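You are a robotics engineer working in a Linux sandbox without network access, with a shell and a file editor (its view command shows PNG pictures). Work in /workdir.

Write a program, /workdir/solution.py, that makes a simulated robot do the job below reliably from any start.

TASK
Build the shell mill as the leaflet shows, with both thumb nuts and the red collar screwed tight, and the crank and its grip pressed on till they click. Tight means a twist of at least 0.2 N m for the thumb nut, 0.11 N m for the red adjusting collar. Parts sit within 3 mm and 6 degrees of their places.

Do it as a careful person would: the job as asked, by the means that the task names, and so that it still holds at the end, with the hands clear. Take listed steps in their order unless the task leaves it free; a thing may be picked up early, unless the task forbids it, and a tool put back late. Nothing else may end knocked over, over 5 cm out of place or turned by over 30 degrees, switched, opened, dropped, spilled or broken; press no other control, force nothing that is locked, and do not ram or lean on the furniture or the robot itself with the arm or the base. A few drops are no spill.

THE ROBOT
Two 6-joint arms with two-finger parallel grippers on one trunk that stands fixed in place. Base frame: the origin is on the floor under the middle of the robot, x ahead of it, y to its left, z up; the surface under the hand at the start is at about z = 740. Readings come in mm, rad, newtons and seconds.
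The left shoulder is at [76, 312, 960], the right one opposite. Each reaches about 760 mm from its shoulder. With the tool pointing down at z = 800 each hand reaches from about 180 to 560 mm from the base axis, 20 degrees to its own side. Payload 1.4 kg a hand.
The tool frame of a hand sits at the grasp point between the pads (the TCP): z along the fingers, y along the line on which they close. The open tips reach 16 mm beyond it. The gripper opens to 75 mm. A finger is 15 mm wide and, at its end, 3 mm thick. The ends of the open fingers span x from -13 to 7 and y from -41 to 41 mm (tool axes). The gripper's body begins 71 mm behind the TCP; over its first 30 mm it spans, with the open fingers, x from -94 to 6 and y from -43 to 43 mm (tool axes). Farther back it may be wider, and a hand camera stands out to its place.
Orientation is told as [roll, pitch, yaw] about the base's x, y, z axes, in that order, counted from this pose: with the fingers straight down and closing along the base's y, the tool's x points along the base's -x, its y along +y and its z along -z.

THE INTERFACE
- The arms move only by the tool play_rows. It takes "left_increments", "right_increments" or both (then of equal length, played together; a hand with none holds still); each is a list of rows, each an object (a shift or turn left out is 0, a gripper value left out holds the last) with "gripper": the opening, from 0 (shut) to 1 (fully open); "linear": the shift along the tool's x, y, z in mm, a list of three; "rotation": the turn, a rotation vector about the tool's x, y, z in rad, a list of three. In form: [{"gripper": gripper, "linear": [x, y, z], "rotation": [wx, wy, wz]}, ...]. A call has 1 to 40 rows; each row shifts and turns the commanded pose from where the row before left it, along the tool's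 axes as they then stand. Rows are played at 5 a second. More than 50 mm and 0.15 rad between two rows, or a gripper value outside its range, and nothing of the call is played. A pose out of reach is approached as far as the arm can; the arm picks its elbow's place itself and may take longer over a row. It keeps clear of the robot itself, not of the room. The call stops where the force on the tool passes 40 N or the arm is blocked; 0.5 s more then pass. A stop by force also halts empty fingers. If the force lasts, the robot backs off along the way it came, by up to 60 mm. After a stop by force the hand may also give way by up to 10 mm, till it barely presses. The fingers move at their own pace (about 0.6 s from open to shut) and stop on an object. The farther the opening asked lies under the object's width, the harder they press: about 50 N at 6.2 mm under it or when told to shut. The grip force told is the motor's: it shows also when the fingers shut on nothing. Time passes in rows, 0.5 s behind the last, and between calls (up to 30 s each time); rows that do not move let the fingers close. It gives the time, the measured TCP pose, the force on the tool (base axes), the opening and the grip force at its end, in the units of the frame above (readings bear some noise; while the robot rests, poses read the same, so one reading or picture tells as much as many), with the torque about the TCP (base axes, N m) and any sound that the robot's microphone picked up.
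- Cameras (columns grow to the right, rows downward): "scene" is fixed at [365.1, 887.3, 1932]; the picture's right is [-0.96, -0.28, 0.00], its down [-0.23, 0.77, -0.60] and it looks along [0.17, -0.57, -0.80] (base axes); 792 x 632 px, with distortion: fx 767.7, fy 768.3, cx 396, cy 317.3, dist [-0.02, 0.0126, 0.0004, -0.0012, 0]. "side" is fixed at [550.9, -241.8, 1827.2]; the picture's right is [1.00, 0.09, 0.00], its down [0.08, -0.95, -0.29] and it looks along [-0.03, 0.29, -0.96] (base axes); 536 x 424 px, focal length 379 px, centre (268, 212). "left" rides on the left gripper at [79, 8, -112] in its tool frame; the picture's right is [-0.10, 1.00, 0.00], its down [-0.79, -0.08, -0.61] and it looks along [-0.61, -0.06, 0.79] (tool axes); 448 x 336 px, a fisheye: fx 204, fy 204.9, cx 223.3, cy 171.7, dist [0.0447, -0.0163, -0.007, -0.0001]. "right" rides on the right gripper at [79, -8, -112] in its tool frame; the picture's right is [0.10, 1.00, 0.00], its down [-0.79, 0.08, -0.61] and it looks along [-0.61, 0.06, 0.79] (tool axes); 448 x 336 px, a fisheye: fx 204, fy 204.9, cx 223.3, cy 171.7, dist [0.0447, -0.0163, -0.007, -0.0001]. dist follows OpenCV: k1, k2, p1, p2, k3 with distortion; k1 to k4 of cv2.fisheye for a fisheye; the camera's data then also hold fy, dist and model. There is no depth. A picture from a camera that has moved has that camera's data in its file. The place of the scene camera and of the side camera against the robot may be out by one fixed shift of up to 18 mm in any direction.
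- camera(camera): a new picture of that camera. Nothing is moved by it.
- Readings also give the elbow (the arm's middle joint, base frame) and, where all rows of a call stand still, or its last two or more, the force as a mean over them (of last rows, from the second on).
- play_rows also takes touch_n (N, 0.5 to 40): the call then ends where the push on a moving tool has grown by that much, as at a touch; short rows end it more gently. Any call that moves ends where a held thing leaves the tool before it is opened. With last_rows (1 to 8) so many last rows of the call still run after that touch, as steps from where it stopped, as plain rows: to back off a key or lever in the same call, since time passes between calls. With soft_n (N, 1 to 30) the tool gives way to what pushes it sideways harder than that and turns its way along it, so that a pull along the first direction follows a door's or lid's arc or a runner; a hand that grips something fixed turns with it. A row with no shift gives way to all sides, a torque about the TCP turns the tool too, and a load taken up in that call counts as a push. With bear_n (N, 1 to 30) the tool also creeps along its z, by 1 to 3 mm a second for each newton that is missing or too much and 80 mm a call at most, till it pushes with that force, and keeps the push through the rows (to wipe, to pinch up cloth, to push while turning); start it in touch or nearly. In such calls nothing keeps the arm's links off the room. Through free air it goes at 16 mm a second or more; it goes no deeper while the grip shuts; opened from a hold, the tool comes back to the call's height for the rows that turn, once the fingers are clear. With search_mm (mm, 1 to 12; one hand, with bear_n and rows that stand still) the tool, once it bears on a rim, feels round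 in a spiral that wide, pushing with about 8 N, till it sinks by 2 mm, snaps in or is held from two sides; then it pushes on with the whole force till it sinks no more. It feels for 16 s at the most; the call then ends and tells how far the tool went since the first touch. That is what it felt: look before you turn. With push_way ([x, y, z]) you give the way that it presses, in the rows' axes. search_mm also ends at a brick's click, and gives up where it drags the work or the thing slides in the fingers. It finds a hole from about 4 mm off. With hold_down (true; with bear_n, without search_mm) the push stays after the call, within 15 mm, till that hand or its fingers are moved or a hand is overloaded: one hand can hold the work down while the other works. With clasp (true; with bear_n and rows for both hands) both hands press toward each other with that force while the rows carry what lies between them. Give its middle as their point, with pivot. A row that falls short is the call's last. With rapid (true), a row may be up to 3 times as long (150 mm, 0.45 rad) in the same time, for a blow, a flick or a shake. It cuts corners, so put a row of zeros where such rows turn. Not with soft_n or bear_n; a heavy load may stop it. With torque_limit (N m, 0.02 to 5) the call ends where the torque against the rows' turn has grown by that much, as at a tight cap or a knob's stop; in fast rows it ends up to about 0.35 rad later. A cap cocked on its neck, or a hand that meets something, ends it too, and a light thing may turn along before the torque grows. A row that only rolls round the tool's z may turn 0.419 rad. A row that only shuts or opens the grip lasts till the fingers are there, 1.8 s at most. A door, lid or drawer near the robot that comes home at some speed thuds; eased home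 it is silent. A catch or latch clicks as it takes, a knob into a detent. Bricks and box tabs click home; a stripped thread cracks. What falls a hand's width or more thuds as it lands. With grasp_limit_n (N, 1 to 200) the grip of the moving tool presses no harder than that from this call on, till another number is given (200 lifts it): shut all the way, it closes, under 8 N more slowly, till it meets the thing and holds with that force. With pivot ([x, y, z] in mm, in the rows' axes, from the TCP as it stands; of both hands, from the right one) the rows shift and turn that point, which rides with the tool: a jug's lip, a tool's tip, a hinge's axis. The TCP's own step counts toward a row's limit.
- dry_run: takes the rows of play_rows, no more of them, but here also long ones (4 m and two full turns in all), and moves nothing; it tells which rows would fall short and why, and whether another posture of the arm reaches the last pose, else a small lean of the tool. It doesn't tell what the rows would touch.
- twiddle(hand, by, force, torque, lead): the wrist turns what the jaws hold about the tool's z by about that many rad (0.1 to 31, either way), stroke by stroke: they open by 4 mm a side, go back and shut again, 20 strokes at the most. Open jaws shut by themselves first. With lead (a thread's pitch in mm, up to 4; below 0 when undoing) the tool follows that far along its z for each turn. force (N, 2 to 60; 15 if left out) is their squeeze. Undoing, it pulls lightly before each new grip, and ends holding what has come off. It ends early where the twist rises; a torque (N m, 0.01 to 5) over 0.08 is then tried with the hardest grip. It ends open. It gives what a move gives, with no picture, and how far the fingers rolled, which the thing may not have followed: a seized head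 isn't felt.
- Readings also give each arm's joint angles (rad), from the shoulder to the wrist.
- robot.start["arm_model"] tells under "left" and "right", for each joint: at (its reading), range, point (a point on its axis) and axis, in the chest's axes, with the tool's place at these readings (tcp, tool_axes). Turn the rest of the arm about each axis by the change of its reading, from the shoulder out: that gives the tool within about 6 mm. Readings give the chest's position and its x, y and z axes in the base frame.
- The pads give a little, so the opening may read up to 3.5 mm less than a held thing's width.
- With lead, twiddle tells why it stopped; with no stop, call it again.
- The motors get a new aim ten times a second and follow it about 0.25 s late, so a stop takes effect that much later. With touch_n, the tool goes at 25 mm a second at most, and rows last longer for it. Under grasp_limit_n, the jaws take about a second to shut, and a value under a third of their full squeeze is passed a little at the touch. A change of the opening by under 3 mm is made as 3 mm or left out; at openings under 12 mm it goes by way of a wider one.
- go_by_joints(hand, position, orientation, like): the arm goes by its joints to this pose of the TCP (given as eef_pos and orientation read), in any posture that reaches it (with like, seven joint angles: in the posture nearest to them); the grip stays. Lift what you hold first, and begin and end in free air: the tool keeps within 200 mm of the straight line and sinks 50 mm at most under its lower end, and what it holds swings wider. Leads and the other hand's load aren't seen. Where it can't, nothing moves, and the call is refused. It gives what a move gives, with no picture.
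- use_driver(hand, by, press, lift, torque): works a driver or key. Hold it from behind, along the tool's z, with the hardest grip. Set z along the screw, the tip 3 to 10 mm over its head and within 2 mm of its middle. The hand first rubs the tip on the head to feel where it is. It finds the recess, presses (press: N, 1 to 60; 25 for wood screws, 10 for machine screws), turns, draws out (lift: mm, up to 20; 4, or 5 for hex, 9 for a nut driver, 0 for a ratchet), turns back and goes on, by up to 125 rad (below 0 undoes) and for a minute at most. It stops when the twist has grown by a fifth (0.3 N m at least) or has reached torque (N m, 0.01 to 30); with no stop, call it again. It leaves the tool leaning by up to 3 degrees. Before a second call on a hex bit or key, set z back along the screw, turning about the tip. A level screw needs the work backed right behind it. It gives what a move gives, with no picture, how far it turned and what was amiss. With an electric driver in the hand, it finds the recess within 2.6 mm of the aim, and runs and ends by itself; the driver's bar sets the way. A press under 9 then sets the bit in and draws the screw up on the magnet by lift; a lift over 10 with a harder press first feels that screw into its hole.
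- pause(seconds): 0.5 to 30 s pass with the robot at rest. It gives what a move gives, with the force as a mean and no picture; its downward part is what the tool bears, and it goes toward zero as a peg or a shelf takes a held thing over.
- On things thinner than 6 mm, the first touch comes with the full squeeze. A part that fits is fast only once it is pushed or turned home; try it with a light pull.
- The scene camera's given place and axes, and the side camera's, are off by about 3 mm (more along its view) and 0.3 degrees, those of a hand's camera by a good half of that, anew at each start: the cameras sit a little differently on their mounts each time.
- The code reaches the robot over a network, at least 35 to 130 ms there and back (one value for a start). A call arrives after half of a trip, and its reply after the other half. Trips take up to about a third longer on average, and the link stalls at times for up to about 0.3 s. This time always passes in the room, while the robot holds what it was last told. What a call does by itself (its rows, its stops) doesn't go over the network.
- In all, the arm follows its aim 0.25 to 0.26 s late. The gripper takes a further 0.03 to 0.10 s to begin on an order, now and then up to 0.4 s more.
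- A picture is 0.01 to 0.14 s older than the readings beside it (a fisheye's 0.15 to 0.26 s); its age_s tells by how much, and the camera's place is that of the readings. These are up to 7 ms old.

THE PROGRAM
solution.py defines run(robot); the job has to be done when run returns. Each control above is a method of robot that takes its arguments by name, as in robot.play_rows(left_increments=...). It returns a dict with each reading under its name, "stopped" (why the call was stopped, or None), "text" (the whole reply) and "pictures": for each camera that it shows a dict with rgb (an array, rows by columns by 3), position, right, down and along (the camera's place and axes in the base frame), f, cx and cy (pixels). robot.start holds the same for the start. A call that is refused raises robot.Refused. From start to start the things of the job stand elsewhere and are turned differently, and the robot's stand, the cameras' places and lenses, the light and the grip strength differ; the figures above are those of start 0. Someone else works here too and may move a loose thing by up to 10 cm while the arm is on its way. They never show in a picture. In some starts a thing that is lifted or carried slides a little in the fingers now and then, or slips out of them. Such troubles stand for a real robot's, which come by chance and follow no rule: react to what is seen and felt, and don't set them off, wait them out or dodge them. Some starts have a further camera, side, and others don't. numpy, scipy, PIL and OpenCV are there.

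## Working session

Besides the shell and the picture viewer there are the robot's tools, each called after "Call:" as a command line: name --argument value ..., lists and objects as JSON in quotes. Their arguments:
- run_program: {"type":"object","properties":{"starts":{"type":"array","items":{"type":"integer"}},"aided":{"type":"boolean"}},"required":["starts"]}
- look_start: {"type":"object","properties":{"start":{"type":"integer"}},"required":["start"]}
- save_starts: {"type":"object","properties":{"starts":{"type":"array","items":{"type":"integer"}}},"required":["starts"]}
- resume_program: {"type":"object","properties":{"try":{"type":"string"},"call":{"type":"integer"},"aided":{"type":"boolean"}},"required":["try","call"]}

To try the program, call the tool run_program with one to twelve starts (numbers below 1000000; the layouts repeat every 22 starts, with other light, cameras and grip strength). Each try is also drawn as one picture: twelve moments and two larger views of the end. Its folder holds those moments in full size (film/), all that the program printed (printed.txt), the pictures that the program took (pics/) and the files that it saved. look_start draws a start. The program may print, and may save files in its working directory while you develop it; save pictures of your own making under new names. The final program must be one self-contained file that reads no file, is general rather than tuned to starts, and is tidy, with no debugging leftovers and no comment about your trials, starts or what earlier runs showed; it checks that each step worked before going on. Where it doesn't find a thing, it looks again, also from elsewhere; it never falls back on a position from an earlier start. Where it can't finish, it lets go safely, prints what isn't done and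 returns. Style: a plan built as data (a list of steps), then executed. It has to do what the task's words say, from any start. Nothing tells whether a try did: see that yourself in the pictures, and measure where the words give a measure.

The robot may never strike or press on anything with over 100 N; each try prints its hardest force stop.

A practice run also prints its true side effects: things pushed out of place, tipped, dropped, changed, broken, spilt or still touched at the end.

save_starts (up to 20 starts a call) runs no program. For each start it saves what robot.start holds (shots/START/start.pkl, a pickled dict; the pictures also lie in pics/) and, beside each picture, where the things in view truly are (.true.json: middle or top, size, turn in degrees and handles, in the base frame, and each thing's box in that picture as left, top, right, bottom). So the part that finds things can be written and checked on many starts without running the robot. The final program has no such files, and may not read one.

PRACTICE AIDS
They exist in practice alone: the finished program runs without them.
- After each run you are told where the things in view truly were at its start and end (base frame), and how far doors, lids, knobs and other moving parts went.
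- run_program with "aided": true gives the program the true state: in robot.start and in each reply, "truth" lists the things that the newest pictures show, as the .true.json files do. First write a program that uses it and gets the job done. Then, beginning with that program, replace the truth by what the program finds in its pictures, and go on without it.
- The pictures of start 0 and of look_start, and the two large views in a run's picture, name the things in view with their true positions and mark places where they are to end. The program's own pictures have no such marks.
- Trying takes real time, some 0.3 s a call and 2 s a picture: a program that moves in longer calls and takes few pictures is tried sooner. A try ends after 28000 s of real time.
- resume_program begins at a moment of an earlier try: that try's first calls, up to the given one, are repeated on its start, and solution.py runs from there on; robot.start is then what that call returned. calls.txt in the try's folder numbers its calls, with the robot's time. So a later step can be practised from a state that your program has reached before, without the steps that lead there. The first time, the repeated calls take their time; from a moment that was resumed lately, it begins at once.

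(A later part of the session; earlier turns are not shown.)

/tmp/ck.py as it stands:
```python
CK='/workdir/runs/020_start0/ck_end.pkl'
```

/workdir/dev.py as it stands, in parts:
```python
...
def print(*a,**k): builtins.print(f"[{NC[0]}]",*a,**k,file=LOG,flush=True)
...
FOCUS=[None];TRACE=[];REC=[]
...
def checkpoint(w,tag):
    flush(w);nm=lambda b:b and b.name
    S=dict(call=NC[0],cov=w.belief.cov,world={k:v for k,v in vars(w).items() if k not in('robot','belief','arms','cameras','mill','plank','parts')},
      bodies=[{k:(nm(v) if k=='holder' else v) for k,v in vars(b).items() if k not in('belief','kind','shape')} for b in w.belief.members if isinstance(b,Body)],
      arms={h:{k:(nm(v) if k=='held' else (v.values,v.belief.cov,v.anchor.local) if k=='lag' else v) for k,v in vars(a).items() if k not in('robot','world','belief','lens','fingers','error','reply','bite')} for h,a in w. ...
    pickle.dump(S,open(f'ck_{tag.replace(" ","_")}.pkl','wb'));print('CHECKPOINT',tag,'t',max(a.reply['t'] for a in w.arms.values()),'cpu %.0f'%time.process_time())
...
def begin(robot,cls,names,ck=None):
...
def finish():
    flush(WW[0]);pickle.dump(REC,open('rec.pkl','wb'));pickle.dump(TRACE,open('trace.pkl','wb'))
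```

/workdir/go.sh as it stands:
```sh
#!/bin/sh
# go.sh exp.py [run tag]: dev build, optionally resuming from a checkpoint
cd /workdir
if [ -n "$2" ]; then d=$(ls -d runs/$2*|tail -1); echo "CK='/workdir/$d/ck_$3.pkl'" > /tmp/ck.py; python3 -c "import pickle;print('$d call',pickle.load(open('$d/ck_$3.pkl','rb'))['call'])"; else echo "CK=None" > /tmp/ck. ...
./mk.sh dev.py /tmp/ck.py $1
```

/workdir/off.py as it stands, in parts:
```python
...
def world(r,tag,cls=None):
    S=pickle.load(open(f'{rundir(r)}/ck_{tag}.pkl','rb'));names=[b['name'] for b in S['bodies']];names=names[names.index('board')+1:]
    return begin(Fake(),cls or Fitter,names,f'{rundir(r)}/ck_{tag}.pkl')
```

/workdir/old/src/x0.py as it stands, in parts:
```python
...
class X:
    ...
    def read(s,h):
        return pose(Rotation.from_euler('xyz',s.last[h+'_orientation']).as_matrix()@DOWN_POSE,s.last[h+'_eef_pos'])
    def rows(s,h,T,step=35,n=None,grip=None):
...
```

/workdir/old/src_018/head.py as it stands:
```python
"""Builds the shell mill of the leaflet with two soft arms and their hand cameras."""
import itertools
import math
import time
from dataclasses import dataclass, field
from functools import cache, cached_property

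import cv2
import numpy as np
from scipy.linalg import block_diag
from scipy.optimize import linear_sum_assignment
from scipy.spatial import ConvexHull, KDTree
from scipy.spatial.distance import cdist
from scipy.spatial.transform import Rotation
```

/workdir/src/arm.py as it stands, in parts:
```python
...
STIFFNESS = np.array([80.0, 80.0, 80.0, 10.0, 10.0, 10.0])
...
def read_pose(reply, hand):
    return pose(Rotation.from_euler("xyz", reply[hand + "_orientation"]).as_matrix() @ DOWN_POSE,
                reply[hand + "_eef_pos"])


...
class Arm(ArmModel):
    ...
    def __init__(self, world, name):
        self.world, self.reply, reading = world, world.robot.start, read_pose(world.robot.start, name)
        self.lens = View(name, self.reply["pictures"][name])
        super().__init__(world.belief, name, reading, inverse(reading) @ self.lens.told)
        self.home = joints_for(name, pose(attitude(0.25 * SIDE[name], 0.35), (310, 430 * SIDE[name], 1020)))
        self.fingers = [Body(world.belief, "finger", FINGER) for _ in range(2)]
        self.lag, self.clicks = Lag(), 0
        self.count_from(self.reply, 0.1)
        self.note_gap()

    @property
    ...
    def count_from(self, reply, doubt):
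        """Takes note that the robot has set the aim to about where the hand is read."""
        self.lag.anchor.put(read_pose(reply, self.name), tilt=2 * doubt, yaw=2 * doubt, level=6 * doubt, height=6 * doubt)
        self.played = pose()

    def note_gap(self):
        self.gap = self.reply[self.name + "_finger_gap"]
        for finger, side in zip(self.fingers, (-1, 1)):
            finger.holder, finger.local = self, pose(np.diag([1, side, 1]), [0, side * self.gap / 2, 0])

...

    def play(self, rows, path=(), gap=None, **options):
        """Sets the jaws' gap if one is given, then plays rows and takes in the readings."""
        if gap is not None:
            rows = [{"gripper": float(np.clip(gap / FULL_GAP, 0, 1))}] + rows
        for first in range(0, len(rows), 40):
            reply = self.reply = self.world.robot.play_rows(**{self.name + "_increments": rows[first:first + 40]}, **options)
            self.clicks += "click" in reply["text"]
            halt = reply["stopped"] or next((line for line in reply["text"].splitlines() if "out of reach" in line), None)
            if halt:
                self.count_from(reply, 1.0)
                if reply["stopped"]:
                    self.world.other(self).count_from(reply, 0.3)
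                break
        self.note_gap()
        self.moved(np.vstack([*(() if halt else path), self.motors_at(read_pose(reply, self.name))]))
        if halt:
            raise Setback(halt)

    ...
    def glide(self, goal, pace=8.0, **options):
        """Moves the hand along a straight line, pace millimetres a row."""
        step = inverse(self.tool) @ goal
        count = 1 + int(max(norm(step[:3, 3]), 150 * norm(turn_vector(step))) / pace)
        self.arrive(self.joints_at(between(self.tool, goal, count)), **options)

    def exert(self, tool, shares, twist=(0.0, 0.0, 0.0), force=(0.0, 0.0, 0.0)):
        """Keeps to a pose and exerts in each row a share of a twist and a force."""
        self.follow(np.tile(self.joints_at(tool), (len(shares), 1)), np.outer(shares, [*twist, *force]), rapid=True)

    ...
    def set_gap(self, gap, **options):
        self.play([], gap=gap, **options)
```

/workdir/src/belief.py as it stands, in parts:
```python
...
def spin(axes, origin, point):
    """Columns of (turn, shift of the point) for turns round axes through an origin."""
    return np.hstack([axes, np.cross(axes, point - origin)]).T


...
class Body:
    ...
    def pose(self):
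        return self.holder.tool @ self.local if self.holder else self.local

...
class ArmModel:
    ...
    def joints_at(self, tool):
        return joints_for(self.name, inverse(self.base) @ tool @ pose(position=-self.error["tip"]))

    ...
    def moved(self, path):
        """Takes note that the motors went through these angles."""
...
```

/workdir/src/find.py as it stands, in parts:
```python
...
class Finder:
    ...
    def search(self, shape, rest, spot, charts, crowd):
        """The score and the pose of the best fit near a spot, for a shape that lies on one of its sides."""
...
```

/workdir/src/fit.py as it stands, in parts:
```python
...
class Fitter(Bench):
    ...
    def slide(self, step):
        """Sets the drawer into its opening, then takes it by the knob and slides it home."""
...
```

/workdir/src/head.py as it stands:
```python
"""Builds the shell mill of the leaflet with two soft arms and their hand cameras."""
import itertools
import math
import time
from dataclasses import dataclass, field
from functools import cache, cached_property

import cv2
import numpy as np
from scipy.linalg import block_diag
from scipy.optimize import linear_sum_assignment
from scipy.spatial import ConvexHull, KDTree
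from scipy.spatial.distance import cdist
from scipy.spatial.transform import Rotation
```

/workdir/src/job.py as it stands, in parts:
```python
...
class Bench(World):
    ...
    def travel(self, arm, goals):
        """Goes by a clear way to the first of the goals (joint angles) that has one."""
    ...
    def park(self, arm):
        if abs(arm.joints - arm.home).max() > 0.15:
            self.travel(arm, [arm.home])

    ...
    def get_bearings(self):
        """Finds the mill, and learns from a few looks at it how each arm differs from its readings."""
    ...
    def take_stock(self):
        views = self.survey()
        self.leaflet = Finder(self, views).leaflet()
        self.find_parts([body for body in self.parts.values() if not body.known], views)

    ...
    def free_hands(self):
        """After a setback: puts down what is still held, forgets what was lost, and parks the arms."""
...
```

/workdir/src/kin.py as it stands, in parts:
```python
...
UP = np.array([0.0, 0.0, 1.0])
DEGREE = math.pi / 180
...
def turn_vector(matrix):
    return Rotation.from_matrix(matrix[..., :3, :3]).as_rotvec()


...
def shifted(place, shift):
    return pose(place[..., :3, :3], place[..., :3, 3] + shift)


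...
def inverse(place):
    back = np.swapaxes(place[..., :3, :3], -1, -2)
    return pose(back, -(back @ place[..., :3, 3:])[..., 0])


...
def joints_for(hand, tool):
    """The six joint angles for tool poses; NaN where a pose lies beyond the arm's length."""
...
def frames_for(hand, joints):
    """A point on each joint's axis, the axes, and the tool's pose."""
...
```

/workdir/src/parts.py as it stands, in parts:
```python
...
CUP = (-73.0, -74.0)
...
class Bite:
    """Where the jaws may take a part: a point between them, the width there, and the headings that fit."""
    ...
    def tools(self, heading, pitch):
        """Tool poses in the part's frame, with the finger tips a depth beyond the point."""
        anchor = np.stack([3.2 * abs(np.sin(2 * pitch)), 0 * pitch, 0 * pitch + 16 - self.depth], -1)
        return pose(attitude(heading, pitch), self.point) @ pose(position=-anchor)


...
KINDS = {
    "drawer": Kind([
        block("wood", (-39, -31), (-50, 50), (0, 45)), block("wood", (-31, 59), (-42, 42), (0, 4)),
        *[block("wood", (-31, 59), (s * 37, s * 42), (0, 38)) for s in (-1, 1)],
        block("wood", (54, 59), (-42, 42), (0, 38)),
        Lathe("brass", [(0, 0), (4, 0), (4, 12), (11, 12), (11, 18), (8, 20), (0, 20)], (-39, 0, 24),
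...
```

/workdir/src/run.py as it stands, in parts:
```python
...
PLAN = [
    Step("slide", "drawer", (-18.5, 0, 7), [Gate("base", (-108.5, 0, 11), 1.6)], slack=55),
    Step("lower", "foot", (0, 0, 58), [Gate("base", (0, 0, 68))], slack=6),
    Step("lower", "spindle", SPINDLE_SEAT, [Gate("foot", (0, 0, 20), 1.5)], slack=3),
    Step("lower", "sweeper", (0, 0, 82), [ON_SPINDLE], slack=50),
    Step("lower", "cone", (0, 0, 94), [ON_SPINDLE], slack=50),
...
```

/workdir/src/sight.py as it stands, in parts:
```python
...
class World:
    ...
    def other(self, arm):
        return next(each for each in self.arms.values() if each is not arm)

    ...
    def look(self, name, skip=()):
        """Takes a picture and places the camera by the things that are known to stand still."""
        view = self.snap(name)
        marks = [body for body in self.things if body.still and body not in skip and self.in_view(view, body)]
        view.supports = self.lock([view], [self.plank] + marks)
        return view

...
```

View /workdir/v/leaf.png

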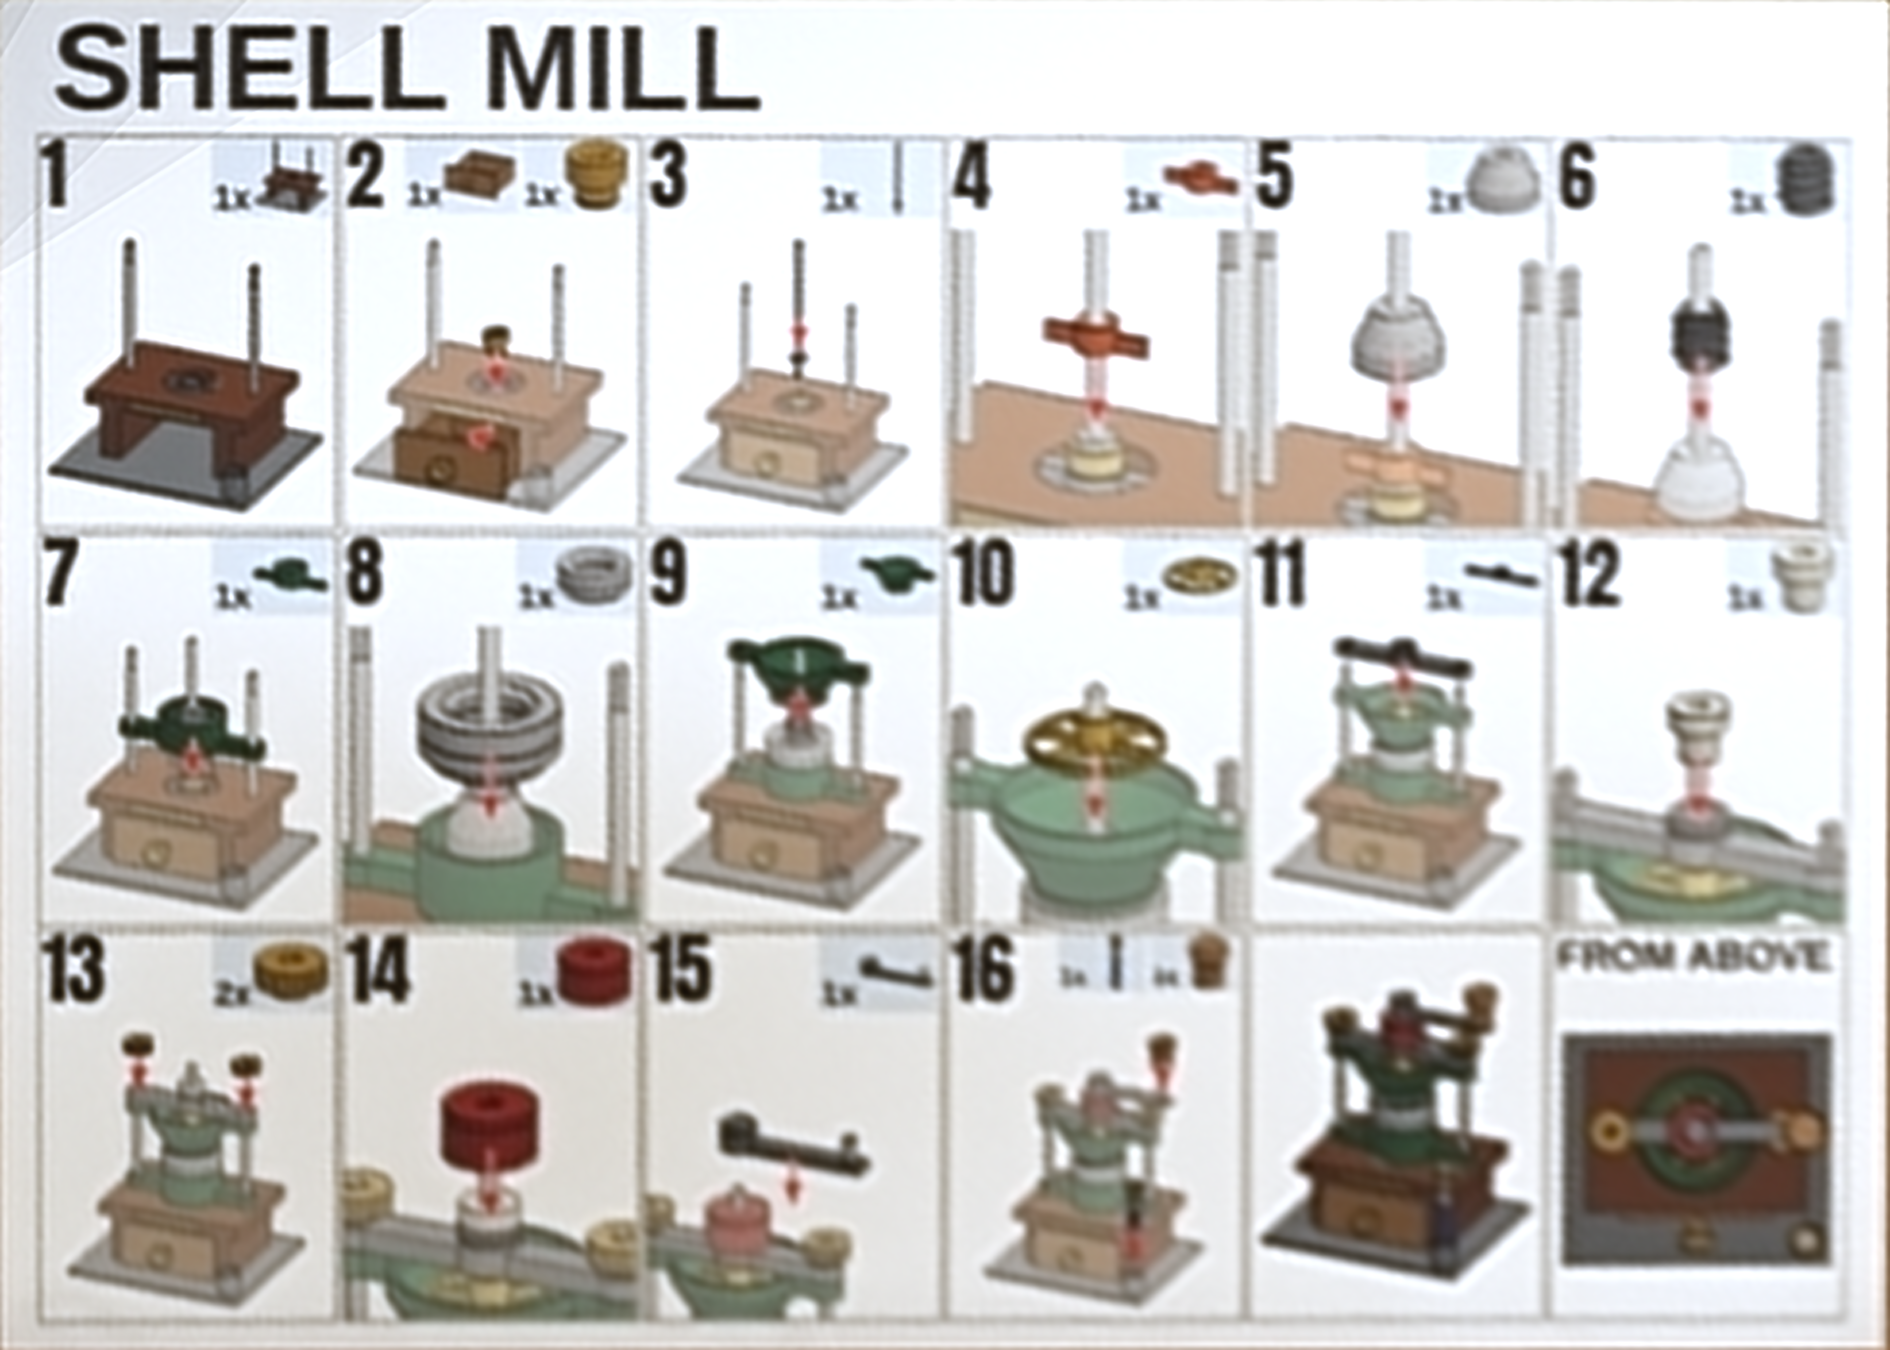

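```bash
cd /workdir && grep -n "CHECKPOINT" runs/026_start0/log.txt; grep -v "piece\|tighten" runs/026_start0/log.txt | tail -75 | cut -c1-200
```

```text
1:[529] CHECKPOINT 12 t 781.9 cpu 0
43:[598] CHECKPOINT 13 t 952.0 cpu 2
299:[892] CHECKPOINT 14 t 1381.0 cpu 6
440:[1045] CHECKPOINT 15 t 1541.8 cpu 7
529:[1150] CHECKPOINT 16 t 1679.5 cpu 9
578:[1191] CHECKPOINT fail16 t 1743.1 cpu 10
625:[1192] CHECKPOINT end t 1744.5 cpu 10
[1179]   lowered [  0.79  -1.17 201.05] short 0.0
[1181]   press 5 [-0.77 -1.05  2.63] [-0.47  0.47 -0.3 ]
[1182]   track 0.77 slid 0.3 0.3
[1182]   seen [-0.52 -0.54  3.28] [-0.31  0.4  -0.58]
[1183]   press 14 [-0.11  0.39  4.34] [-0.08 -0.11  0.06]
[1184]   track 0.78 slid 0.1 0.2
[1184]   seen [0.68 0.03 3.65] [-0.08 -0.13 -0.15]
[1185]   press 19 [-0.18 -0.31  4.64] [ 0.05  0.08 -0.15]
[1186]   track 0.78 slid 0.1 0.2
[1186]   seen [ 0.29 -0.62  3.94] [ 0.05  0.01 -0.3 ]
[1187]   press 24 [-0.39  0.2   4.09] [-0.06  0.25  0.18]
[1188]   track 0.79 slid 0.1 0.2
[1188]   seen [ 0.43 -0.02  3.51] [-0.1   0.16 -0.14]
[1189] TEXT heard: snap
[1189]   press 29 [-0.58  0.17  3.17] [0.06 0.07 0.34]
[1190]   track 0.77 slid 0.1 0.2
[1190]   seen [-0.23 -0.37  2.7 ] [0.05 0.19 0.06]
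[1191] STOPPED stopped in row 9 (right hand): the arm was blocked; the commanded pose is now the measured one
[1191] aims), options.get("rapid")), motors[:-1], **options)
    ~~~~~~~~~^^^^^^^^^^^^^^^^^^^^^^^^^^^^^^^^^^^^^^^^^^^^^^^^^^^^^^^^^^^^^^^^^^^^^^^^^^^^^^^^^^^^^^^^^^^^
  File "solution.py", line 2355, in play
    def play(a,*x,**k): flush(WW[0]);return _play(a,*x,**k)
                                            ~~~~~^^^^^^^^^^
  File "solution.py", line 885, in play
    raise Setback(halt)
<run_path>.Setback: stopped in row 9 (right hand): the arm was blocked; the commanded pose is now the measured one

[1191] CHECKPOINT fail16 t 1743.1 cpu 10
[1192] TEXT right hand out of reach, approached as far as the arm can: row 1 (row 1: the arm can't take that pose from this posture; short by 0.0 mm and 0.07 rad)
[1192] Traceback (most recent call last):
  File "solution.py", line 2392, in run
    try: getattr(w,s.skill)(s)
         ~~~~~~~~~~~~~~~~~~^^^
  File "solution.py", line 2165, in press
    arm.exert(shifted(seat, UP * (body.pose - seat)[2, 3]) @ inverse(body.local), [*ramp, *ramp[::-1], ramp[0]], force=-force * UP)
    ~~~~~~~~~^^^^^^^^^^^^^^^^^^^^^^^^^^^^^^^^^^^^^^^^^^^^^^^^^^^^^^^^^^^^^^^^^^^^^^^^^^^^^^^^^^^^^^^^^^^^^^^^^^^^^^^^^^^^^^^^^^^^^^
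  File "solution.py", line 928, in exert
    self.follow(np.tile(self.joints_at(tool), (len(shares), 1)), np.outer(shares, [*twist, *force]), rapid=True)
    ~~~~~~~~~~~^^^^^^^^^^^^^^^^^^^^^^^^^^^^^^^^^^^^^^^^^^^^^^^^^^^^^^^^^^^^^^^^^^^^^^^^^^^^^^^^^^^^^^^^^^^^^^^^^
  File "solution.py", line 908, in follow
    self.play(self.rows_through(tool_for(self.name, aims), options.get("rapid")), motors[:-1], **options)
    ~~~~~~~~~^^^^^^^^^^^^^^^^^^^^^^^^^^^^^^^^^^^^^^^^^^^^^^^^^^^^^^^^^^^^^^^^^^^^^^^^^^^^^^^^^^^^^^^^^^^^
  File "solution.py", line 2355, in play
    def play(a,*x,**k): flush(WW[0]);return _play(a,*x,**k)
                                            ~~~~~^^^^^^^^^^
  File "solution.py", line 885, in play
    raise Setback(halt)
<run_path>.Setback: stopped in row 9 (right hand): the arm was blocked; the commanded pose is now the measured one

During handling of the above exception, another exception occurred:

Traceback (most recent call last):
  File "solution.py", line 2397, in run
    if a.held: b=a.held;w.let_go(a,-25*a.tool[:3,2]);b.fitted=True
                        ~~~~~~~~^^^^^^^^^^^^^^^^^^^^
  File "solution.py", line 1930, in let_go
    arm.glide(shifted(arm.tool, way), gap=arm.gap + SPARE_GAP)
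    ~~~~~~~~~^^^^^^^^^^^^^^^^^^^^^^^^^^^^^^^^^^^^^^^^^^^^^^^^^
  File "solution.py", line 924, in glide
    self.arrive(self.joints_at(between(self.tool, goal, count)), **options)
    ~~~~~~~~~~~^^^^^^^^^^^^^^^^^^^^^^^^^^^^^^^^^^^^^^^^^^^^^^^^^^^^^^^^^^^^
  File "solution.py", line 918, in arrive
    self.follow(joints, **options)
    ~~~~~~~~~~~^^^^^^^^^^^^^^^^^^^
  File "solution.py", line 908, in follow
    self.play(self.rows_through(tool_for(self.name, aims), options.get("rapid")), motors[:-1], **options)
    ~~~~~~~~~^^^^^^^^^^^^^^^^^^^^^^^^^^^^^^^^^^^^^^^^^^^^^^^^^^^^^^^^^^^^^^^^^^^^^^^^^^^^^^^^^^^^^^^^^^^^
  File "solution.py", line 2355, in play
    def play(a,*x,**k): flush(WW[0]);return _play(a,*x,**k)
                                            ~~~~~^^^^^^^^^^
  File "solution.py", line 885, in play
    raise Setback(halt)
<run_path>.Setback: right hand out of reach, approached as far as the arm can: row 1 (row 1: the arm can't take that pose from this posture; short by 0.0 mm and 0.07 rad)

[1192] CHECKPOINT end t 1744.5 cpu 10
```

```bash
cd /workdir && awk '/CHECKPOINT 13/,/CHECKPOINT 14/' runs/026_start0/log.txt | tail -n +38 | awk '/tighten/{n++; if(n%60<6||n%12==0)print; next}{print}' | cut -c1-110 | head -90
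```

```text
[658]    piece 0.02 25.5 [ 1.32 -0.92 -1.42]
[660]   height 20 1.57 [ 0.16  0.24 -1.25] 1127.9
[661]    piece 0.07 25.5 [1.11 0.95 0.77]
[662]    piece 0.11 25.5 [ 1.55  0.08 -0.52]
[663]    piece 0.12 25.5 [ 1.48 -0.99 -0.26]
[665]   height 21 1.28 [ 1.21  0.19 -1.2 ] 1137.7
[666]    piece 0.09 25.5 [ 1.3   1.34 -0.07]
[667]    piece 0.11 25.5 [ 1.78  0.08 -1.56]
[668]    piece 0.09 25.5 [ 1.88 -1.23 -1.45]
[670]   height 22 0.97 [1.81 0.04 0.37] 1147.2
[671]    piece 0.19 25.5 [-0.02  0.1   2.16]
[672]    piece 0.12 25.5 [-0.02 -0.29  0.04]
[673]    piece 0.12 25.5 [ 0.38 -0.55 -0.06]
[675]   height 23 0.59 [ 0.73  0.52 -0.12] 1156.8
[676]    piece 0.14 25.5 [1.43 1.36 0.92]
[677]    piece 0.2 25.5 [ 1.72  0.28 -1.18]
[678]    piece 0.2 26.6 [ 0.39 -0.38 -1.2 ]
[680]    tighten 0.23 -0.85 [ 0.58 -1.45 -0.55] 26.2
[681]    tighten 0.26 -0.43 [ 0.52 -1.58 -0.54] 26.2
[682]    tighten 0.25 -0.14 [ 0.45 -1.52 -0.65] 26.2
[683]    tighten 0.27 -0.27 [ 0.4  -1.62 -0.63] 26.2
[684]    tighten 0.24 -0.18 [ 0.49 -1.63 -0.53] 26.2
[691]    tighten 0.23 -0.08 [ 0.49 -1.85 -0.59] 26.2
[703]    tighten 0.27 -0.16 [ 0.44 -2.18 -0.59] 25.9
[715]   height 24 -0.26 [ 2.29  0.55 -0.82] 1198.8
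[716]    piece 0.14 27.3 [0.23 0.62 0.5 ]
[717]    piece 0.2 26.9 [-0.28 -0.13 -1.32]
[718]    piece 0.17 25.9 [ 0.1  -0.55 -0.98]
[722]    tighten 0.27 -0.0 [ 0.2  -1.45 -0.32] 25.2
[734]    tighten 0.24 -0.02 [ 0.39 -2.08 -0.5 ] 24.8
[746]    tighten 0.24 -0.03 [ 0.35 -2.19 -0.48] 24.8
[747]    tighten 0.23 -0.18 [ 0.41 -2.32 -0.49] 24.8
[748]    tighten 0.26 -0.02 [ 0.39 -2.29 -0.49] 25.2
[749]    tighten 0.19 0.05 [ 0.37 -2.23 -0.48] 25.2
[750]    tighten 0.23 -0.07 [ 0.38 -2.26 -0.49] 25.2
[751]    tighten 0.23 -0.02 [ 0.33 -2.25 -0.45] 25.2
[758]    tighten 0.25 -0.1 [ 0.36 -2.64 -0.57] 25.2
[770]    tighten 0.26 -0.02 [ 0.27 -2.55 -0.55] 25.2
[777]   height 25 -0.01 [ 0.87  0.02 -1.21] 1264.2
[778]    piece 0.14 27.3 [-0.49 -0.72 -0.14]
[779]    piece 0.19 26.6 [-0.8  -0.67 -1.01]
[788]    tighten 0.3 -0.08 [ 0.84 -4.73 -0.72] 25.9
[800]    tighten 0.35 -0.14 [ 0.87 -5.08 -0.71] 25.9
[812]    tighten 0.33 -0.25 [ 0.81 -5.21 -0.83] 25.9
[813]    tighten 0.35 -0.13 [ 0.72 -5.21 -0.73] 25.9
[814]    tighten 0.31 -0.07 [ 0.72 -5.22 -0.73] 25.9
[815]    tighten 0.4 -0.14 [ 0.73 -5.24 -1.03] 25.9
[816]    tighten 0.45 -0.08 [ 0.68 -5.17 -0.82] 25.9
[817]    tighten 0.31 -0.24 [ 0.83 -5.37 -0.82] 25.9
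[824]    tighten 0.35 -0.11 [ 0.73 -5.41 -0.69] 25.9
[836]    tighten 0.33 -0.04 [ 0.65 -5.46 -0.68] 25.9
[843]   height 26 0.13 [ 2.29  1.17 -0.69] 1331.6
[844]    piece 0.23 26.2 [0.24 0.11 0.34]
[853]    tighten 0.43 -0.23 [ 2.27 -3.84 -0.45] 25.9
[865]    tighten 0.45 -0.3 [ 2.55 -4.23 -0.57] 25.9
[877]    tighten 0.41 -0.14 [ 2.66 -4.46 -0.56] 25.9
[878]    tighten 0.41 -0.09 [ 2.65 -4.46 -0.55] 25.9
[879]    tighten 0.48 -0.25 [ 2.68 -4.51 -0.54] 25.9
[880]    tighten 0.4 -0.14 [ 2.7  -4.51 -0.55] 25.5
[881]    tighten 0.41 -0.06 [ 2.71 -4.52 -0.55] 25.5
[882]    tighten 0.44 -0.2 [ 2.61 -4.54 -0.55] 25.5
[889]    tighten 0.46 -0.27 [ 2.69 -4.63 -0.46] 25.5
[892]   seated [  0.45 -58.44 170.75] [ 0.21  0.03 -0.  ] 0.55
[892] CHECKPOINT 14 t 1381.0 cpu 6
```

```bash
cd /workdir && ls runs/026_start0 | head -30; sed -n '678,684p' runs/026_start0/calls.txt | cut -c1-400; awk '/CHECKPOINT 14/,/CHECKPOINT 16/' runs/026_start0/log.txt | awk '/tighten/{n++; if(n<4||n%10==0)print; next}{n=0;print}' | cut -c1-100 | head -90; grep stroke runs/026_start0/log.txt
```

```text
calls.txt
ck_12.pkl
ck_13.pkl
ck_14.pkl
ck_15.pkl
ck_16.pkl
ck_end.pkl
ck_fail16.pkl
film
film.png
log.txt
pics
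printed.txt
rec.pkl
solution.py
trace.pkl
678 1162.4 s play_rows
679 1163.2 s play_rows
680 1164.2 s play_rows
681 1165.1 s play_rows
682 1166.1 s play_rows
683 1167.0 s play_rows
684 1168.0 s play_rows
[892] CHECKPOINT 14 t 1381.0 cpu 6
[892]   stroke left 45.0 19.270422048691767 -69.27042204869177
[896]   hover 0.55
[898]   hover 0.54
[899]   grasp miss [ 0.28  0.25 -0.47]
[901]   height 0 0.63 [-0.48 -0.31 -3.01] 1393.6
[902]    piece 0.16 26.6 [ 1.89 -0.62 -1.86]
[903]    piece 0.19 27.3 [-1.3  -0.07 -1.61]
[905]    tighten 0.35 -1.07 [-2.41 -1.57 -1.49] 26.9
[906]    tighten 0.38 -0.64 [-2.91 -2.23 -1.4 ] 26.9
[907]    tighten 0.32 -0.38 [-2.92 -2.46 -1.35] 26.9
[914]    tighten 0.39 -0.21 [-3.21 -3.01 -1.37] 26.9
[924]    tighten 0.37 -0.17 [-3.34 -3.13 -1.47] 26.9
[934]    tighten 0.33 -0.06 [-3.51 -3.26 -1.5 ] 26.9
[944]    tighten 0.35 -0.12 [-3.61 -3.27 -1.44] 26.9
[954]    tighten 0.32 -0.09 [-3.67 -3.29 -1.46] 26.9
[964]    tighten 0.35 -0.17 [-3.85 -3.38 -1.65] 26.9
[967]   height 1 0.5 [ 0.92  0.57 -1.48] 1459.8
[968]    piece 0.18 27.3 [ 0.22 -0.9  -0.56]
[969]    piece 0.22 26.9 [-0.36 -1.36 -0.39]
[971]    tighten 0.35 -0.84 [-1.28 -2.69 -0.35] 26.2
[972]    tighten 0.36 -0.4 [-1.52 -2.96 -0.32] 26.2
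[973]    tighten 0.38 -0.27 [-1.7  -3.14 -0.23] 26.2
[980]    tighten 0.42 -0.22 [-2.33 -4.54 -0.24] 26.2
[990]    tighten 0.38 -0.18 [-2.56 -4.79 -0.34] 26.2
[1000]    tighten 0.35 -0.14 [-2.76 -4.96 -0.26] 26.6
[1010]    tighten 0.35 -0.15 [-2.76 -5.1  -0.27] 26.6
[1020]    tighten 0.33 -0.19 [-2.72 -4.92 -0.31] 26.6
[1030]    tighten 0.36 -0.14 [-2.88 -5.03 -0.33] 26.6
[1033]   height 2 0.59 [ 1.    0.62 -2.11] 1526.8
[1034]    piece 0.2 27.3 [-0.51 -1.06 -1.22]
[1035]    piece 0.11 25.9 [-1.27 -1.22 -1.04]
[1037]    tighten 0.42 -0.88 [-2.41 -2.37 -0.91] 24.8
[1038]    tighten 0.54 -0.27 [-2.59 -2.61 -0.58] 24.8
[1039]    tighten 0.41 -0.37 [-2.87 -2.84 -0.84] 24.8
[1045]   seated [ -0.35  57.52 170.69] [-0.32 -0.08 -0.  ] 0.51
[1045] CHECKPOINT 15 t 1541.8 cpu 7
[1045]   stroke left 55.0 24.270422048691767 -74.27042204869176
[1048]   hover 0.68
[1050]   hover 0.53
[1051]   grasp miss [-0.4  -1.07 -2.4 ]
[1052]   grasp miss [-0.01 -0.69 -1.57]
[1055]   height 0 4.69 [-0.34 -0.37 -2.47] 1551.9
[1056]    piece 0.06 37.4 [ 0.38 -1.78 -1.58]
[1058]    piece 0.16 37.1 [ 1.1  -2.82 -0.98]
[1060]    piece 0.06 36.8 [ 0.94 -2.53 -1.5 ]
[1062]   height 3 3.05 [ 1.6   1.   -1.07] 1572.5
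[1063]    piece 0.12 36.4 [ 0.73 -3.19 -1.88]
[1065]    piece 0.07 37.4 [ 0.97 -2.18 -1.4 ]
[1067]   height 5 1.83 [ 0.82  0.02 -0.85] 1586.5
[1068]    piece 0.17 37.4 [ 0.19 -0.64 -0.03]
[1069]    piece 0.09 37.4 [ 0.3  -1.93 -0.78]
[1070]    piece 0.15 37.4 [ 0.85 -2.88 -1.19]
[1072]   height 6 1.38 [ 0.99  0.36 -0.53] 1595.2
[1073]    piece 0.13 36.8 [ 0.66 -0.81  0.18]
[1074]    piece 0.15 36.8 [ 0.9  -2.34 -0.71]
[1075]    piece 0.14 36.8 [ 0.18 -3.75 -1.94]
[1077]   height 7 0.61 [ 1.09  1.41 -0.88] 1603.9
[1078]    piece 0.24 36.8 [ 0.82 -0.86 -0.11]
[1080]    tighten 0.3 -0.61 [ 0.34 -2.4  -0.34] 36.0
[1081]    tighten 0.29 -0.44 [ 0.08 -3.04 -0.33] 36.0
[1082]    tighten 0.32 0.01 [ 0.1  -3.07 -0.24] 36.0
[1089]    tighten 0.36 -0.0 [-0.04 -3.08 -0.34] 36.0
[1099]    tighten 0.31 -0.0 [-0.1  -3.25 -0.32] 36.0
[1109]    tighten 0.35 -0.0 [-0.07 -3.19 -0.34] 36.0
[1119]    tighten 0.32 -0.0 [-0.07 -3.26 -0.31] 36.0
[1129]    tighten 0.32 -0.0 [-0.56 -4.46 -0.33] 36.0
[1139]    tighten 0.35 -0.18 [-0.72 -4.75 -0.43] 36.0
[1142]   height 8 0.52 [ 0.66  0.23 -1.87] 1668.9
[1143]    piece 0.17 36.8 [ 1.1  -1.6  -0.31]
[1144]    piece 0.27 36.4 [-0.98 -1.47 -0.75]
[1146]    tighten 0.55 -0.43 [-1.76 -2.53 -1.02] 36.0
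[1147]    tighten 0.58 0.08 [-1.84 -2.39 -0.94] 36.0
[1150]   seated [ -0.35  -0.76 173.13] [-0.52 -0.89 -0.  ] 0.65
[1150] CHECKPOINT 16 t 1679.5 cpu 9
[529]   stroke left 40.0 24.270422048691767 -64.27042204869176
[598]   stroke right 50.0 79.27042204869177 -19.270422048691767
[892]   stroke left 45.0 19.270422048691767 -69.27042204869177
[1045]   stroke left 55.0 24.270422048691767 -74.27042204869176
```

```bash
cd /workdir && for r in 023 024 025; do echo == $r; grep -v "^ \|Traceback" runs/${r}_start0/log.txt | grep -v "piece\|tighten\|height\|track\|hover" | tail -32 | cut -c1-230; done
```

```text
== 023
right_finger_gap: 0.0
right_finger_force: 34.4
right_joint angles: [0.944, 0.651, 0.0, 1.197, 0.396, 1.981, 0.333]
right_elbow: [164.9, -154.1, 1169.9]
left joints allow a turn about the tool's z of: [1.745, -2.618]
chest position: [-0.1, -0.0, 960.1]
chest axes: [[1.0, 0.0, 0.0], [0.0, 1.0, 0.0], [0.0, 0.0, 1.0]]
[40] after dq [ 0.29  0.21  0.03 -0.33  0.02  0.16] dtcp 117 drot 0.18 F [-0.6, -1.2, -2.8] tip [-151.1   301.08  200.56] t 77.9
[44] miss [-88.47 120.71  27.11]
[48] pre dq [ 0.35  0.55 -0.22 -0.39  0.04  0.2 ] dtcp 150 drot 0.16 F [2.2, 1.6, 0.2] tip [-243.74  244.03   35.65] t 109.5
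[49] bear 14 dq [ 0.36  0.5  -0.31 -0.28  0.04  0.21] dtcp 150 drot 0.17 F [0.1, -1.5, 2.5] tip [-272.24  244.63   -2.66] t 110.8
[49] t: 110.8
[50] bear 18 dq [ 0.38  0.47 -0.32 -0.2   0.01  0.24] dtcp 142 drot 0.16 F [5.8, -2.3, 8.7] tip [-286.66  251.5   -17.18] t 111.8
[50] t: 111.8
[51] bear 22 dq [ 0.38  0.48 -0.31 -0.14  0.01  0.24] dtcp 125 drot 0.16 F [7.5, -3.1, 10.1] tip [-287.41  252.94  -18.07] t 112.5
[51] t: 112.5
[52] bear 26 dq [ 0.38  0.5  -0.29 -0.09 -0.01  0.24] dtcp 110 drot 0.21 F [8.0, -2.7, 10.3] tip [-287.41  253.05  -18.07] t 113.3
[52] t: 113.3
[53] bear 30 dq [ 0.38  0.52 -0.27 -0.03 -0.01  0.24] dtcp 97 drot 0.27 F [7.4, -3.2, 10.9] tip [-287.41  253.05  -18.07] t 114.0
[53] t: 114.0
[58] miss [-51.91 116.37  77.14]
[61] pre dq [ 0.33  0.56 -0.27 -0.1   0.1   0.16] dtcp 132 drot 0.25 F [-1.5, -1.2, 0.8] tip [-158.84  239.03   90.64] t 147.9
[62] rapid 20 dq [ 0.34  0.55 -0.29 -0.12  0.1   0.17] dtcp 136 drot 0.21 F [-0.7, 2.1, -2.7] tip [-165.19  242.12   79.43] t 149.5
[62] t: 149.5
[67] miss [-52.28 115.88  76.17]
[70] pre dq [ 0.33  0.55 -0.27 -0.08  0.1   0.15] dtcp 131 drot 0.25 F [-0.7, -0.2, 2.2] tip [-157.42  239.22   89.92] t 182.8
[71] rapid 26 dq [ 0.31  0.52 -0.29 -0.09  0.08  0.15] dtcp 129 drot 0.21 F [-4.2, 1.7, -3.6] tip [-158.77  236.28   78.08] t 184.3
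[71] t: 184.3
[76] miss [-50.59 115.77  77.22]
[79] pre dq [ 0.32  0.55 -0.27 -0.09  0.09  0.15] dtcp 131 drot 0.25 F [-0.1, -1.9, 1.4] tip [-157.78  239.74   89.52] t 217.6
[80] rapid 32 dq [ 0.32  0.55 -0.29 -0.12  0.08  0.15] dtcp 133 drot 0.22 F [-3.7, -0.4, -2.2] tip [-162.47  237.91   82.65] t 219.1
[80] t: 219.1
== 024
[44] TEXT stopped in row 5 (left hand): the arm was blocked (hand on something outside); the commanded pose is now the measured one {'stopped': 'stopped in row 5 (left hand): the arm was blocked (hand on something outside); the co
[44] the left arm was stopped: stopped in row 5 (left hand): the arm was blocked (hand on something outside); the commanded pose is now the measured one
[44] after dq [0. 0. 0. 0. 0. 0.] dtcp 0 drot 0.00 F [0.0, -0.1, -1.1] tip [ 8.46 -4.23 10.05] t 69.8
[45] TEXT stops so far: 3 {'stopped': None, 't': 71.8, 'stops so far': 3}
[46] TEXT stops so far: 3 {'stopped': None, 't': 72.6, 'stops so far': 3}
[48] TEXT stops so far: 3 {'stopped': None, 't': 74.3, 'stops so far': 3}
[48] miss [0.64 0.19 0.42]
[49] TEXT stops so far: 3 {'stopped': None, 't': 76.0, 'stops so far': 3}
[50] TEXT stops so far: 3 {'stopped': None, 't': 77.4, 'stops so far': 3}
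[50] pre dq [ 0.    0.06  0.04  0.15 -0.    0.01] dtcp 81 drot 0.25 F [1.1, -0.8, 9.6] tip [-1.88  2.01  4.01] t 77.4
[51] STOPPED stopped in row 5 (left hand): the arm was blocked (hand on something outside); the commanded pose is now the measured one
[51] TEXT stops so far: 4 {'stopped': 'stopped in row 5 (left hand): the arm was blocked (hand on something outside); the commanded pose is now the measured one', 't': 79.5, 'stops so far': 4, 'stopped in row 5 (left hand)': 'the 
[51] TEXT stopped in row 5 (left hand): the arm was blocked (hand on something outside); the commanded pose is now the measured one {'stopped': 'stopped in row 5 (left hand): the arm was blocked (hand on something outside); the co
[51] the left arm was stopped: stopped in row 5 (left hand): the arm was blocked (hand on something outside); the commanded pose is now the measured one
[51] after dq [0. 0. 0. 0. 0. 0.] dtcp 0 drot 0.00 F [1.6, -0.6, -1.3] tip [ 7.33 -4.65  9.04] t 79.5
[52] TEXT stops so far: 4 {'stopped': None, 't': 81.2, 'stops so far': 4}
[53] TEXT stops so far: 4 {'stopped': None, 't': 82.2, 'stops so far': 4}
[55] TEXT stops so far: 4 {'stopped': None, 't': 84.3, 'stops so far': 4}
[55] miss [-0.54 -0.74  0.54]
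[56] TEXT stops so far: 4 {'stopped': None, 't': 86.0, 'stops so far': 4}
[57] TEXT stops so far: 4 {'stopped': None, 't': 87.4, 'stops so far': 4}
[57] pre dq [0.   0.06 0.04 0.16 0.   0.  ] dtcp 82 drot 0.26 F [3.6, -1.3, 9.4] tip [-0.68  1.91  3.89] t 87.4
[58] STOPPED stopped in row 4 (left hand): the arm was blocked (hand on something outside); the commanded pose is now the measured one
[58] TEXT stops so far: 5 {'stopped': 'stopped in row 4 (left hand): the arm was blocked (hand on something outside); the commanded pose is now the measured one', 't': 88.7, 'stops so far': 5, 'stopped in row 4 (left hand)': 'the 
[58] TEXT stopped in row 4 (left hand): the arm was blocked (hand on something outside); the commanded pose is now the measured one {'stopped': 'stopped in row 4 (left hand): the arm was blocked (hand on something outside); the co
[58] the left arm was stopped: stopped in row 4 (left hand): the arm was blocked (hand on something outside); the commanded pose is now the measured one
[58] after dq [0. 0. 0. 0. 0. 0.] dtcp 0 drot 0.00 F [-2.1, 1.0, 1.9] tip [ 3.78 -1.16  5.61] t 88.7
[59] TEXT stops so far: 5 {'stopped': None, 't': 90.7, 'stops so far': 5}
[60] TEXT stops so far: 5 {'stopped': None, 't': 94.1, 'stops so far': 5}
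[61] TEXT left hand out of reach, approached as far as the arm can: row 2 (row 2: joint 4 at its end (1 is at the shoulder); short by 16.0 mm and 0.0 rad) {'stopped': None, 't': 95.0, 'stops so far': 5}
[61] TEXT stops so far: 5 {'stopped': None, 't': 95.0, 'stops so far': 5}
[61] far dq [ 0.03 -0.01  0.26 -0.25  0.    0.02] dtcp 63 drot 0.01 F [-2.7, -3.4, -7.2] tip [-248.94  348.85  263.55] t 95.0
== 025
[40] CHECKPOINT b t 58.1 cpu 3
[44] miss [-0.3  -0.1   0.64]
[46] [5, 10, 15, 15, 10, 5, 2, 2] dt 2.1 dq [-0.    0.01  0.    0.04 -0.   -0.01] dtcp 16 drot 0.05 F [3.9, -1.8, 2.7] tip [-0.33  0.01  5.44] t 71.7
[47] [5, 10, 15, 20, 20, 15, 10, 5, 2, 2] dt 2.6 dq [ 0.    0.02  0.01  0.05 -0.   -0.01] dtcp 21 drot 0.07 F [-0.2, 0.0, 0.8] tip [ 1.06 -2.04  4.96] t 74.3
[48] [8, 16, 24, 24, 16, 8, 2, 2] dt 2.2 dq [-0.   -0.    0.02  0.04  0.   -0.01] dtcp 18 drot 0.06 F [3.5, -2.1, -1.0] tip [ 0.23 -0.38  5.16] t 76.5
[49] [10, 20, 30, 20, 10, 2, 2] dt 2.0 dq [-0.01  0.   -0.    0.05 -0.01 -0.01] dtcp 11 drot 0.05 F [0.6, -0.1, -0.6] tip [-1.26 -0.93  5.2 ] t 78.5
[50] [10, 20, 30, 30, 20, 10, 2, 2] dt 2.1 dq [-0.    0.02 -0.    0.06  0.   -0.  ] dtcp 21 drot 0.08 F [-2.9, 1.6, 1.5] tip [ 0.59 -1.27  4.73] t 80.6
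[51] [5, 10, 15, 15, 15, 15, 15, 15, 15, 15, 15, 15, 10, 5, 2, 2] dt 3.8 dq [ 0.   -0.    0.    0.04  0.01  0.  ] dtcp 10 drot 0.04 F [-0.3, -0.5, -0.4] tip [-0.47  0.15  4.95] t 84.4
[52] [5, 10, 15, 20, 20, 20, 20, 20, 20, 20, 20, 20, 15, 10, 5, 2, 2] dt 3.9 dq [ 0.    0.01  0.01  0.03  0.01 -0.  ] dtcp 16 drot 0.05 F [1.4, -0.6, 1.8] tip [ 0.27 -0.12  5.15] t 88.3
[53] STOPPED stopped in row 10 (left hand): the arm was blocked (hand on something outside); the commanded pose is now the measured one
[53] [4, 8, 12, 16, 20, 24, 28, 32, 32, 32, 24, 16, 8, 2, 2] dt 2.5
[53] after dq [0. 0. 0. 0. 0. 0.] dtcp 0 drot 0.00 F [-4.4, 2.2, 3.3] tip [ 5.93 -1.11 11.94] t 90.8
[57] miss [-1.34  1.05  1.65]
[59] [12, 24, 36, 24, 12, 2, 2] dt 2.0 dq [-0.01  0.01  0.01  0.02 -0.01 -0.01] dtcp 14 drot 0.04 F [-5.2, 3.4, 0.7] tip [-2.4  -1.27  5.21] t 99.8
[60] STOPPED stopped in row 2 (left hand): the arm was blocked (hand on something outside); the commanded pose is now the measured one
[60] [7, 14] dt 1.4000000000000057
[60] after dq [0. 0. 0. 0. 0. 0.] dtcp 0 drot 0.00 F [0.0, -0.1, -1.5] tip [ 5.94 -4.72  9.94] t 101.2
[64] miss [-0.04  1.5   0.32]
[66] STOPPED stopped in row 2 (left hand): the arm was blocked (hand on something outside); the commanded pose is now the measured one
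[66] [8, 16] dt 1.3999999999999915
[66] after dq [0. 0. 0. 0. 0. 0.] dtcp 0 drot 0.00 F [0.8, 0.4, -1.0] tip [ 5.34 -1.62  9.81] t 108.8
[70] miss [-1.13  1.07 -1.64]
[72] STOPPED stopped in row 2 (left hand): the arm was blocked (hand on something outside); the commanded pose is now the measured one
[72] [10, 20] dt 1.5999999999999943
[72] after dq [0. 0. 0. 0. 0. 0.] dtcp 0 drot 0.00 F [2.6, -1.4, -0.2] tip [ 4.2  -1.62  9.26] t 116.6
```

```bash
cd /workdir && grep " gap \|  move" runs/026_start0/log.txt runs/020_start0/log.txt | cut -c1-170 | tail -8
python3 - <<'E'
import re
s=open('src/arm.py').read()
old=s[s.index('        for first in range(0, len(rows), 40):'):s.index('        self.note_gap()\n        self.moved(np.vstack')]
new='''        for first in range(0, len(rows), 40):
            reply = self.send(rows[first:first + 40], **options)
            halt = reply["stopped"] or next((line for line in reply["text"].splitlines() if "out of reach" in line), None)
            if reply["stopped"]:
                self.world.other(self).count_from(reply, 0.3)
                reply = self.send([{"linear": [0, 0, 0]}])
            if halt:
                self.count_from(reply, 1.0)
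                break
'''
s=s.replace(old,new)
s=s.replace('''    def play(self, rows, path''','''    def send(self, rows, **options):
        self.reply = self.world.robot.play_rows(**{self.name + "_increments": rows}, **options)
        self.clicks += bool(re.search("heard.*(snap|click)", self.reply["text"]))
        return self.reply

    def play(self, rows, path''')
open('src/arm.py','w').write(s)
s=open('src/head.py').read().replace("import math\n","import math\nimport re\n");open('src/head.py','w').write(s)
E
cat > exp5.py <<'E'
NAMES=[k for k in KINDS if k!='nut']+['left nut','right nut']
def cupexp(w):
    a=w.arms['right'];w.park(w.other(a))
    bite=Bite((*CUP,24),22)
    def rep(tag,T):
        aq=joints_for('right',a.aim);r=read_pose(a.reply,'right');p,ax,t=frames_for('right',a.motors)
        W=np.r_[a.reply['right_wrist_torque'],np.array(a.reply['right_wrist_force'])*1e-3]
        print(tag,'Kdq',(aq-a.motors)*STIFFNESS,'tau',-W@spin(ax,p,t[:3,3]),'W',W*[1,1,1,1e3,1e3,1e3],'d',(a.tool-T)[:3,3],(turn_vector(a.tool@inverse(T))/DEGREE).round(1),a.gap,a.reply['right_finger_force'])
    for h in (10,55):
        T=w.mill.pose@bite.tools(h*DEGREE,45*DEGREE)
        a.set_gap(36);w.travel(a,[a.joints_at(shifted(T,UP*30))]);w.look('right');a.glide(shifted(T,UP*8));w.look('right');a.glide(T,3);rep('free',T)
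        a.set_gap(0,grasp_limit_n=200);rep('shut',T);T=a.tool
        for tw in (.4,.8,1.2,1.6,0):
            a.exert(T,[1,1],twist=-UP*tw);rep(f'tw {tw}',T)
        if h==55:
          T=a.tool
          for F in (20,30,36,42):
            ramp=np.linspace(1/F,1,2+F//10)
            try: a.exert(T,[*ramp,*ramp[::-1],ramp[0]],force=-F*UP)
            except Setback: pass
            rep(f'F {F}',T)
        a.glide(shifted(a.tool,UP*35),gap=36);print('miss',(a.tool-T)[:3,3])
    w.park(a)
def run(robot):
    w=begin(robot,Fitter,NAMES,CK);w.get_bearings();w.take_stock();checkpoint(w,'b')
    try: cupexp(w)
    except Exception: print(traceback.format_exc()[-300:]);w.free_hands()
    checkpoint(w,'0');FOCUS[0]='drawer'
    try: w.slide(PLAN[0])
    except Exception: print(traceback.format_exc()[-700:])
    checkpoint(w,'end');finish()
E
./go.sh exp5.py
```

```text
runs/020_start0/log.txt:[406]   move left (0, 0, 19.7) from [-11. 147.  11.] h-8 p45 to [  0.   0. 166.] h-40 p45 short 0.0 cpu 0.7
runs/020_start0/log.txt:[413]   gap 22.4 24 50.3
runs/020_start0/log.txt:[446]   move left (0, 0, 9.5) from [-169.   16.    7.] h-29 p50 to [  0.  58. 180.] h-20 p50 short 0.0 cpu 0.6
runs/020_start0/log.txt:[453]   gap 24.8 27.6 49.6
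runs/020_start0/log.txt:[474]   move right (0, 0, 9.5) from [-204.  162.    7.] h57 p45 to [  0. -58. 180.] h40 p45 short 0.0 cpu 0.4
runs/020_start0/log.txt:[484]   gap 26.6 27.6 49.5
runs/020_start0/log.txt:[505]   move left (0, 0, 12) from [-192.  361.   11.] h14 p45 to [  0.   0. 178.] h-40 p45 short 0.0 cpu 0.4
runs/020_start0/log.txt:[512]   gap 36.0 38 49.9
```

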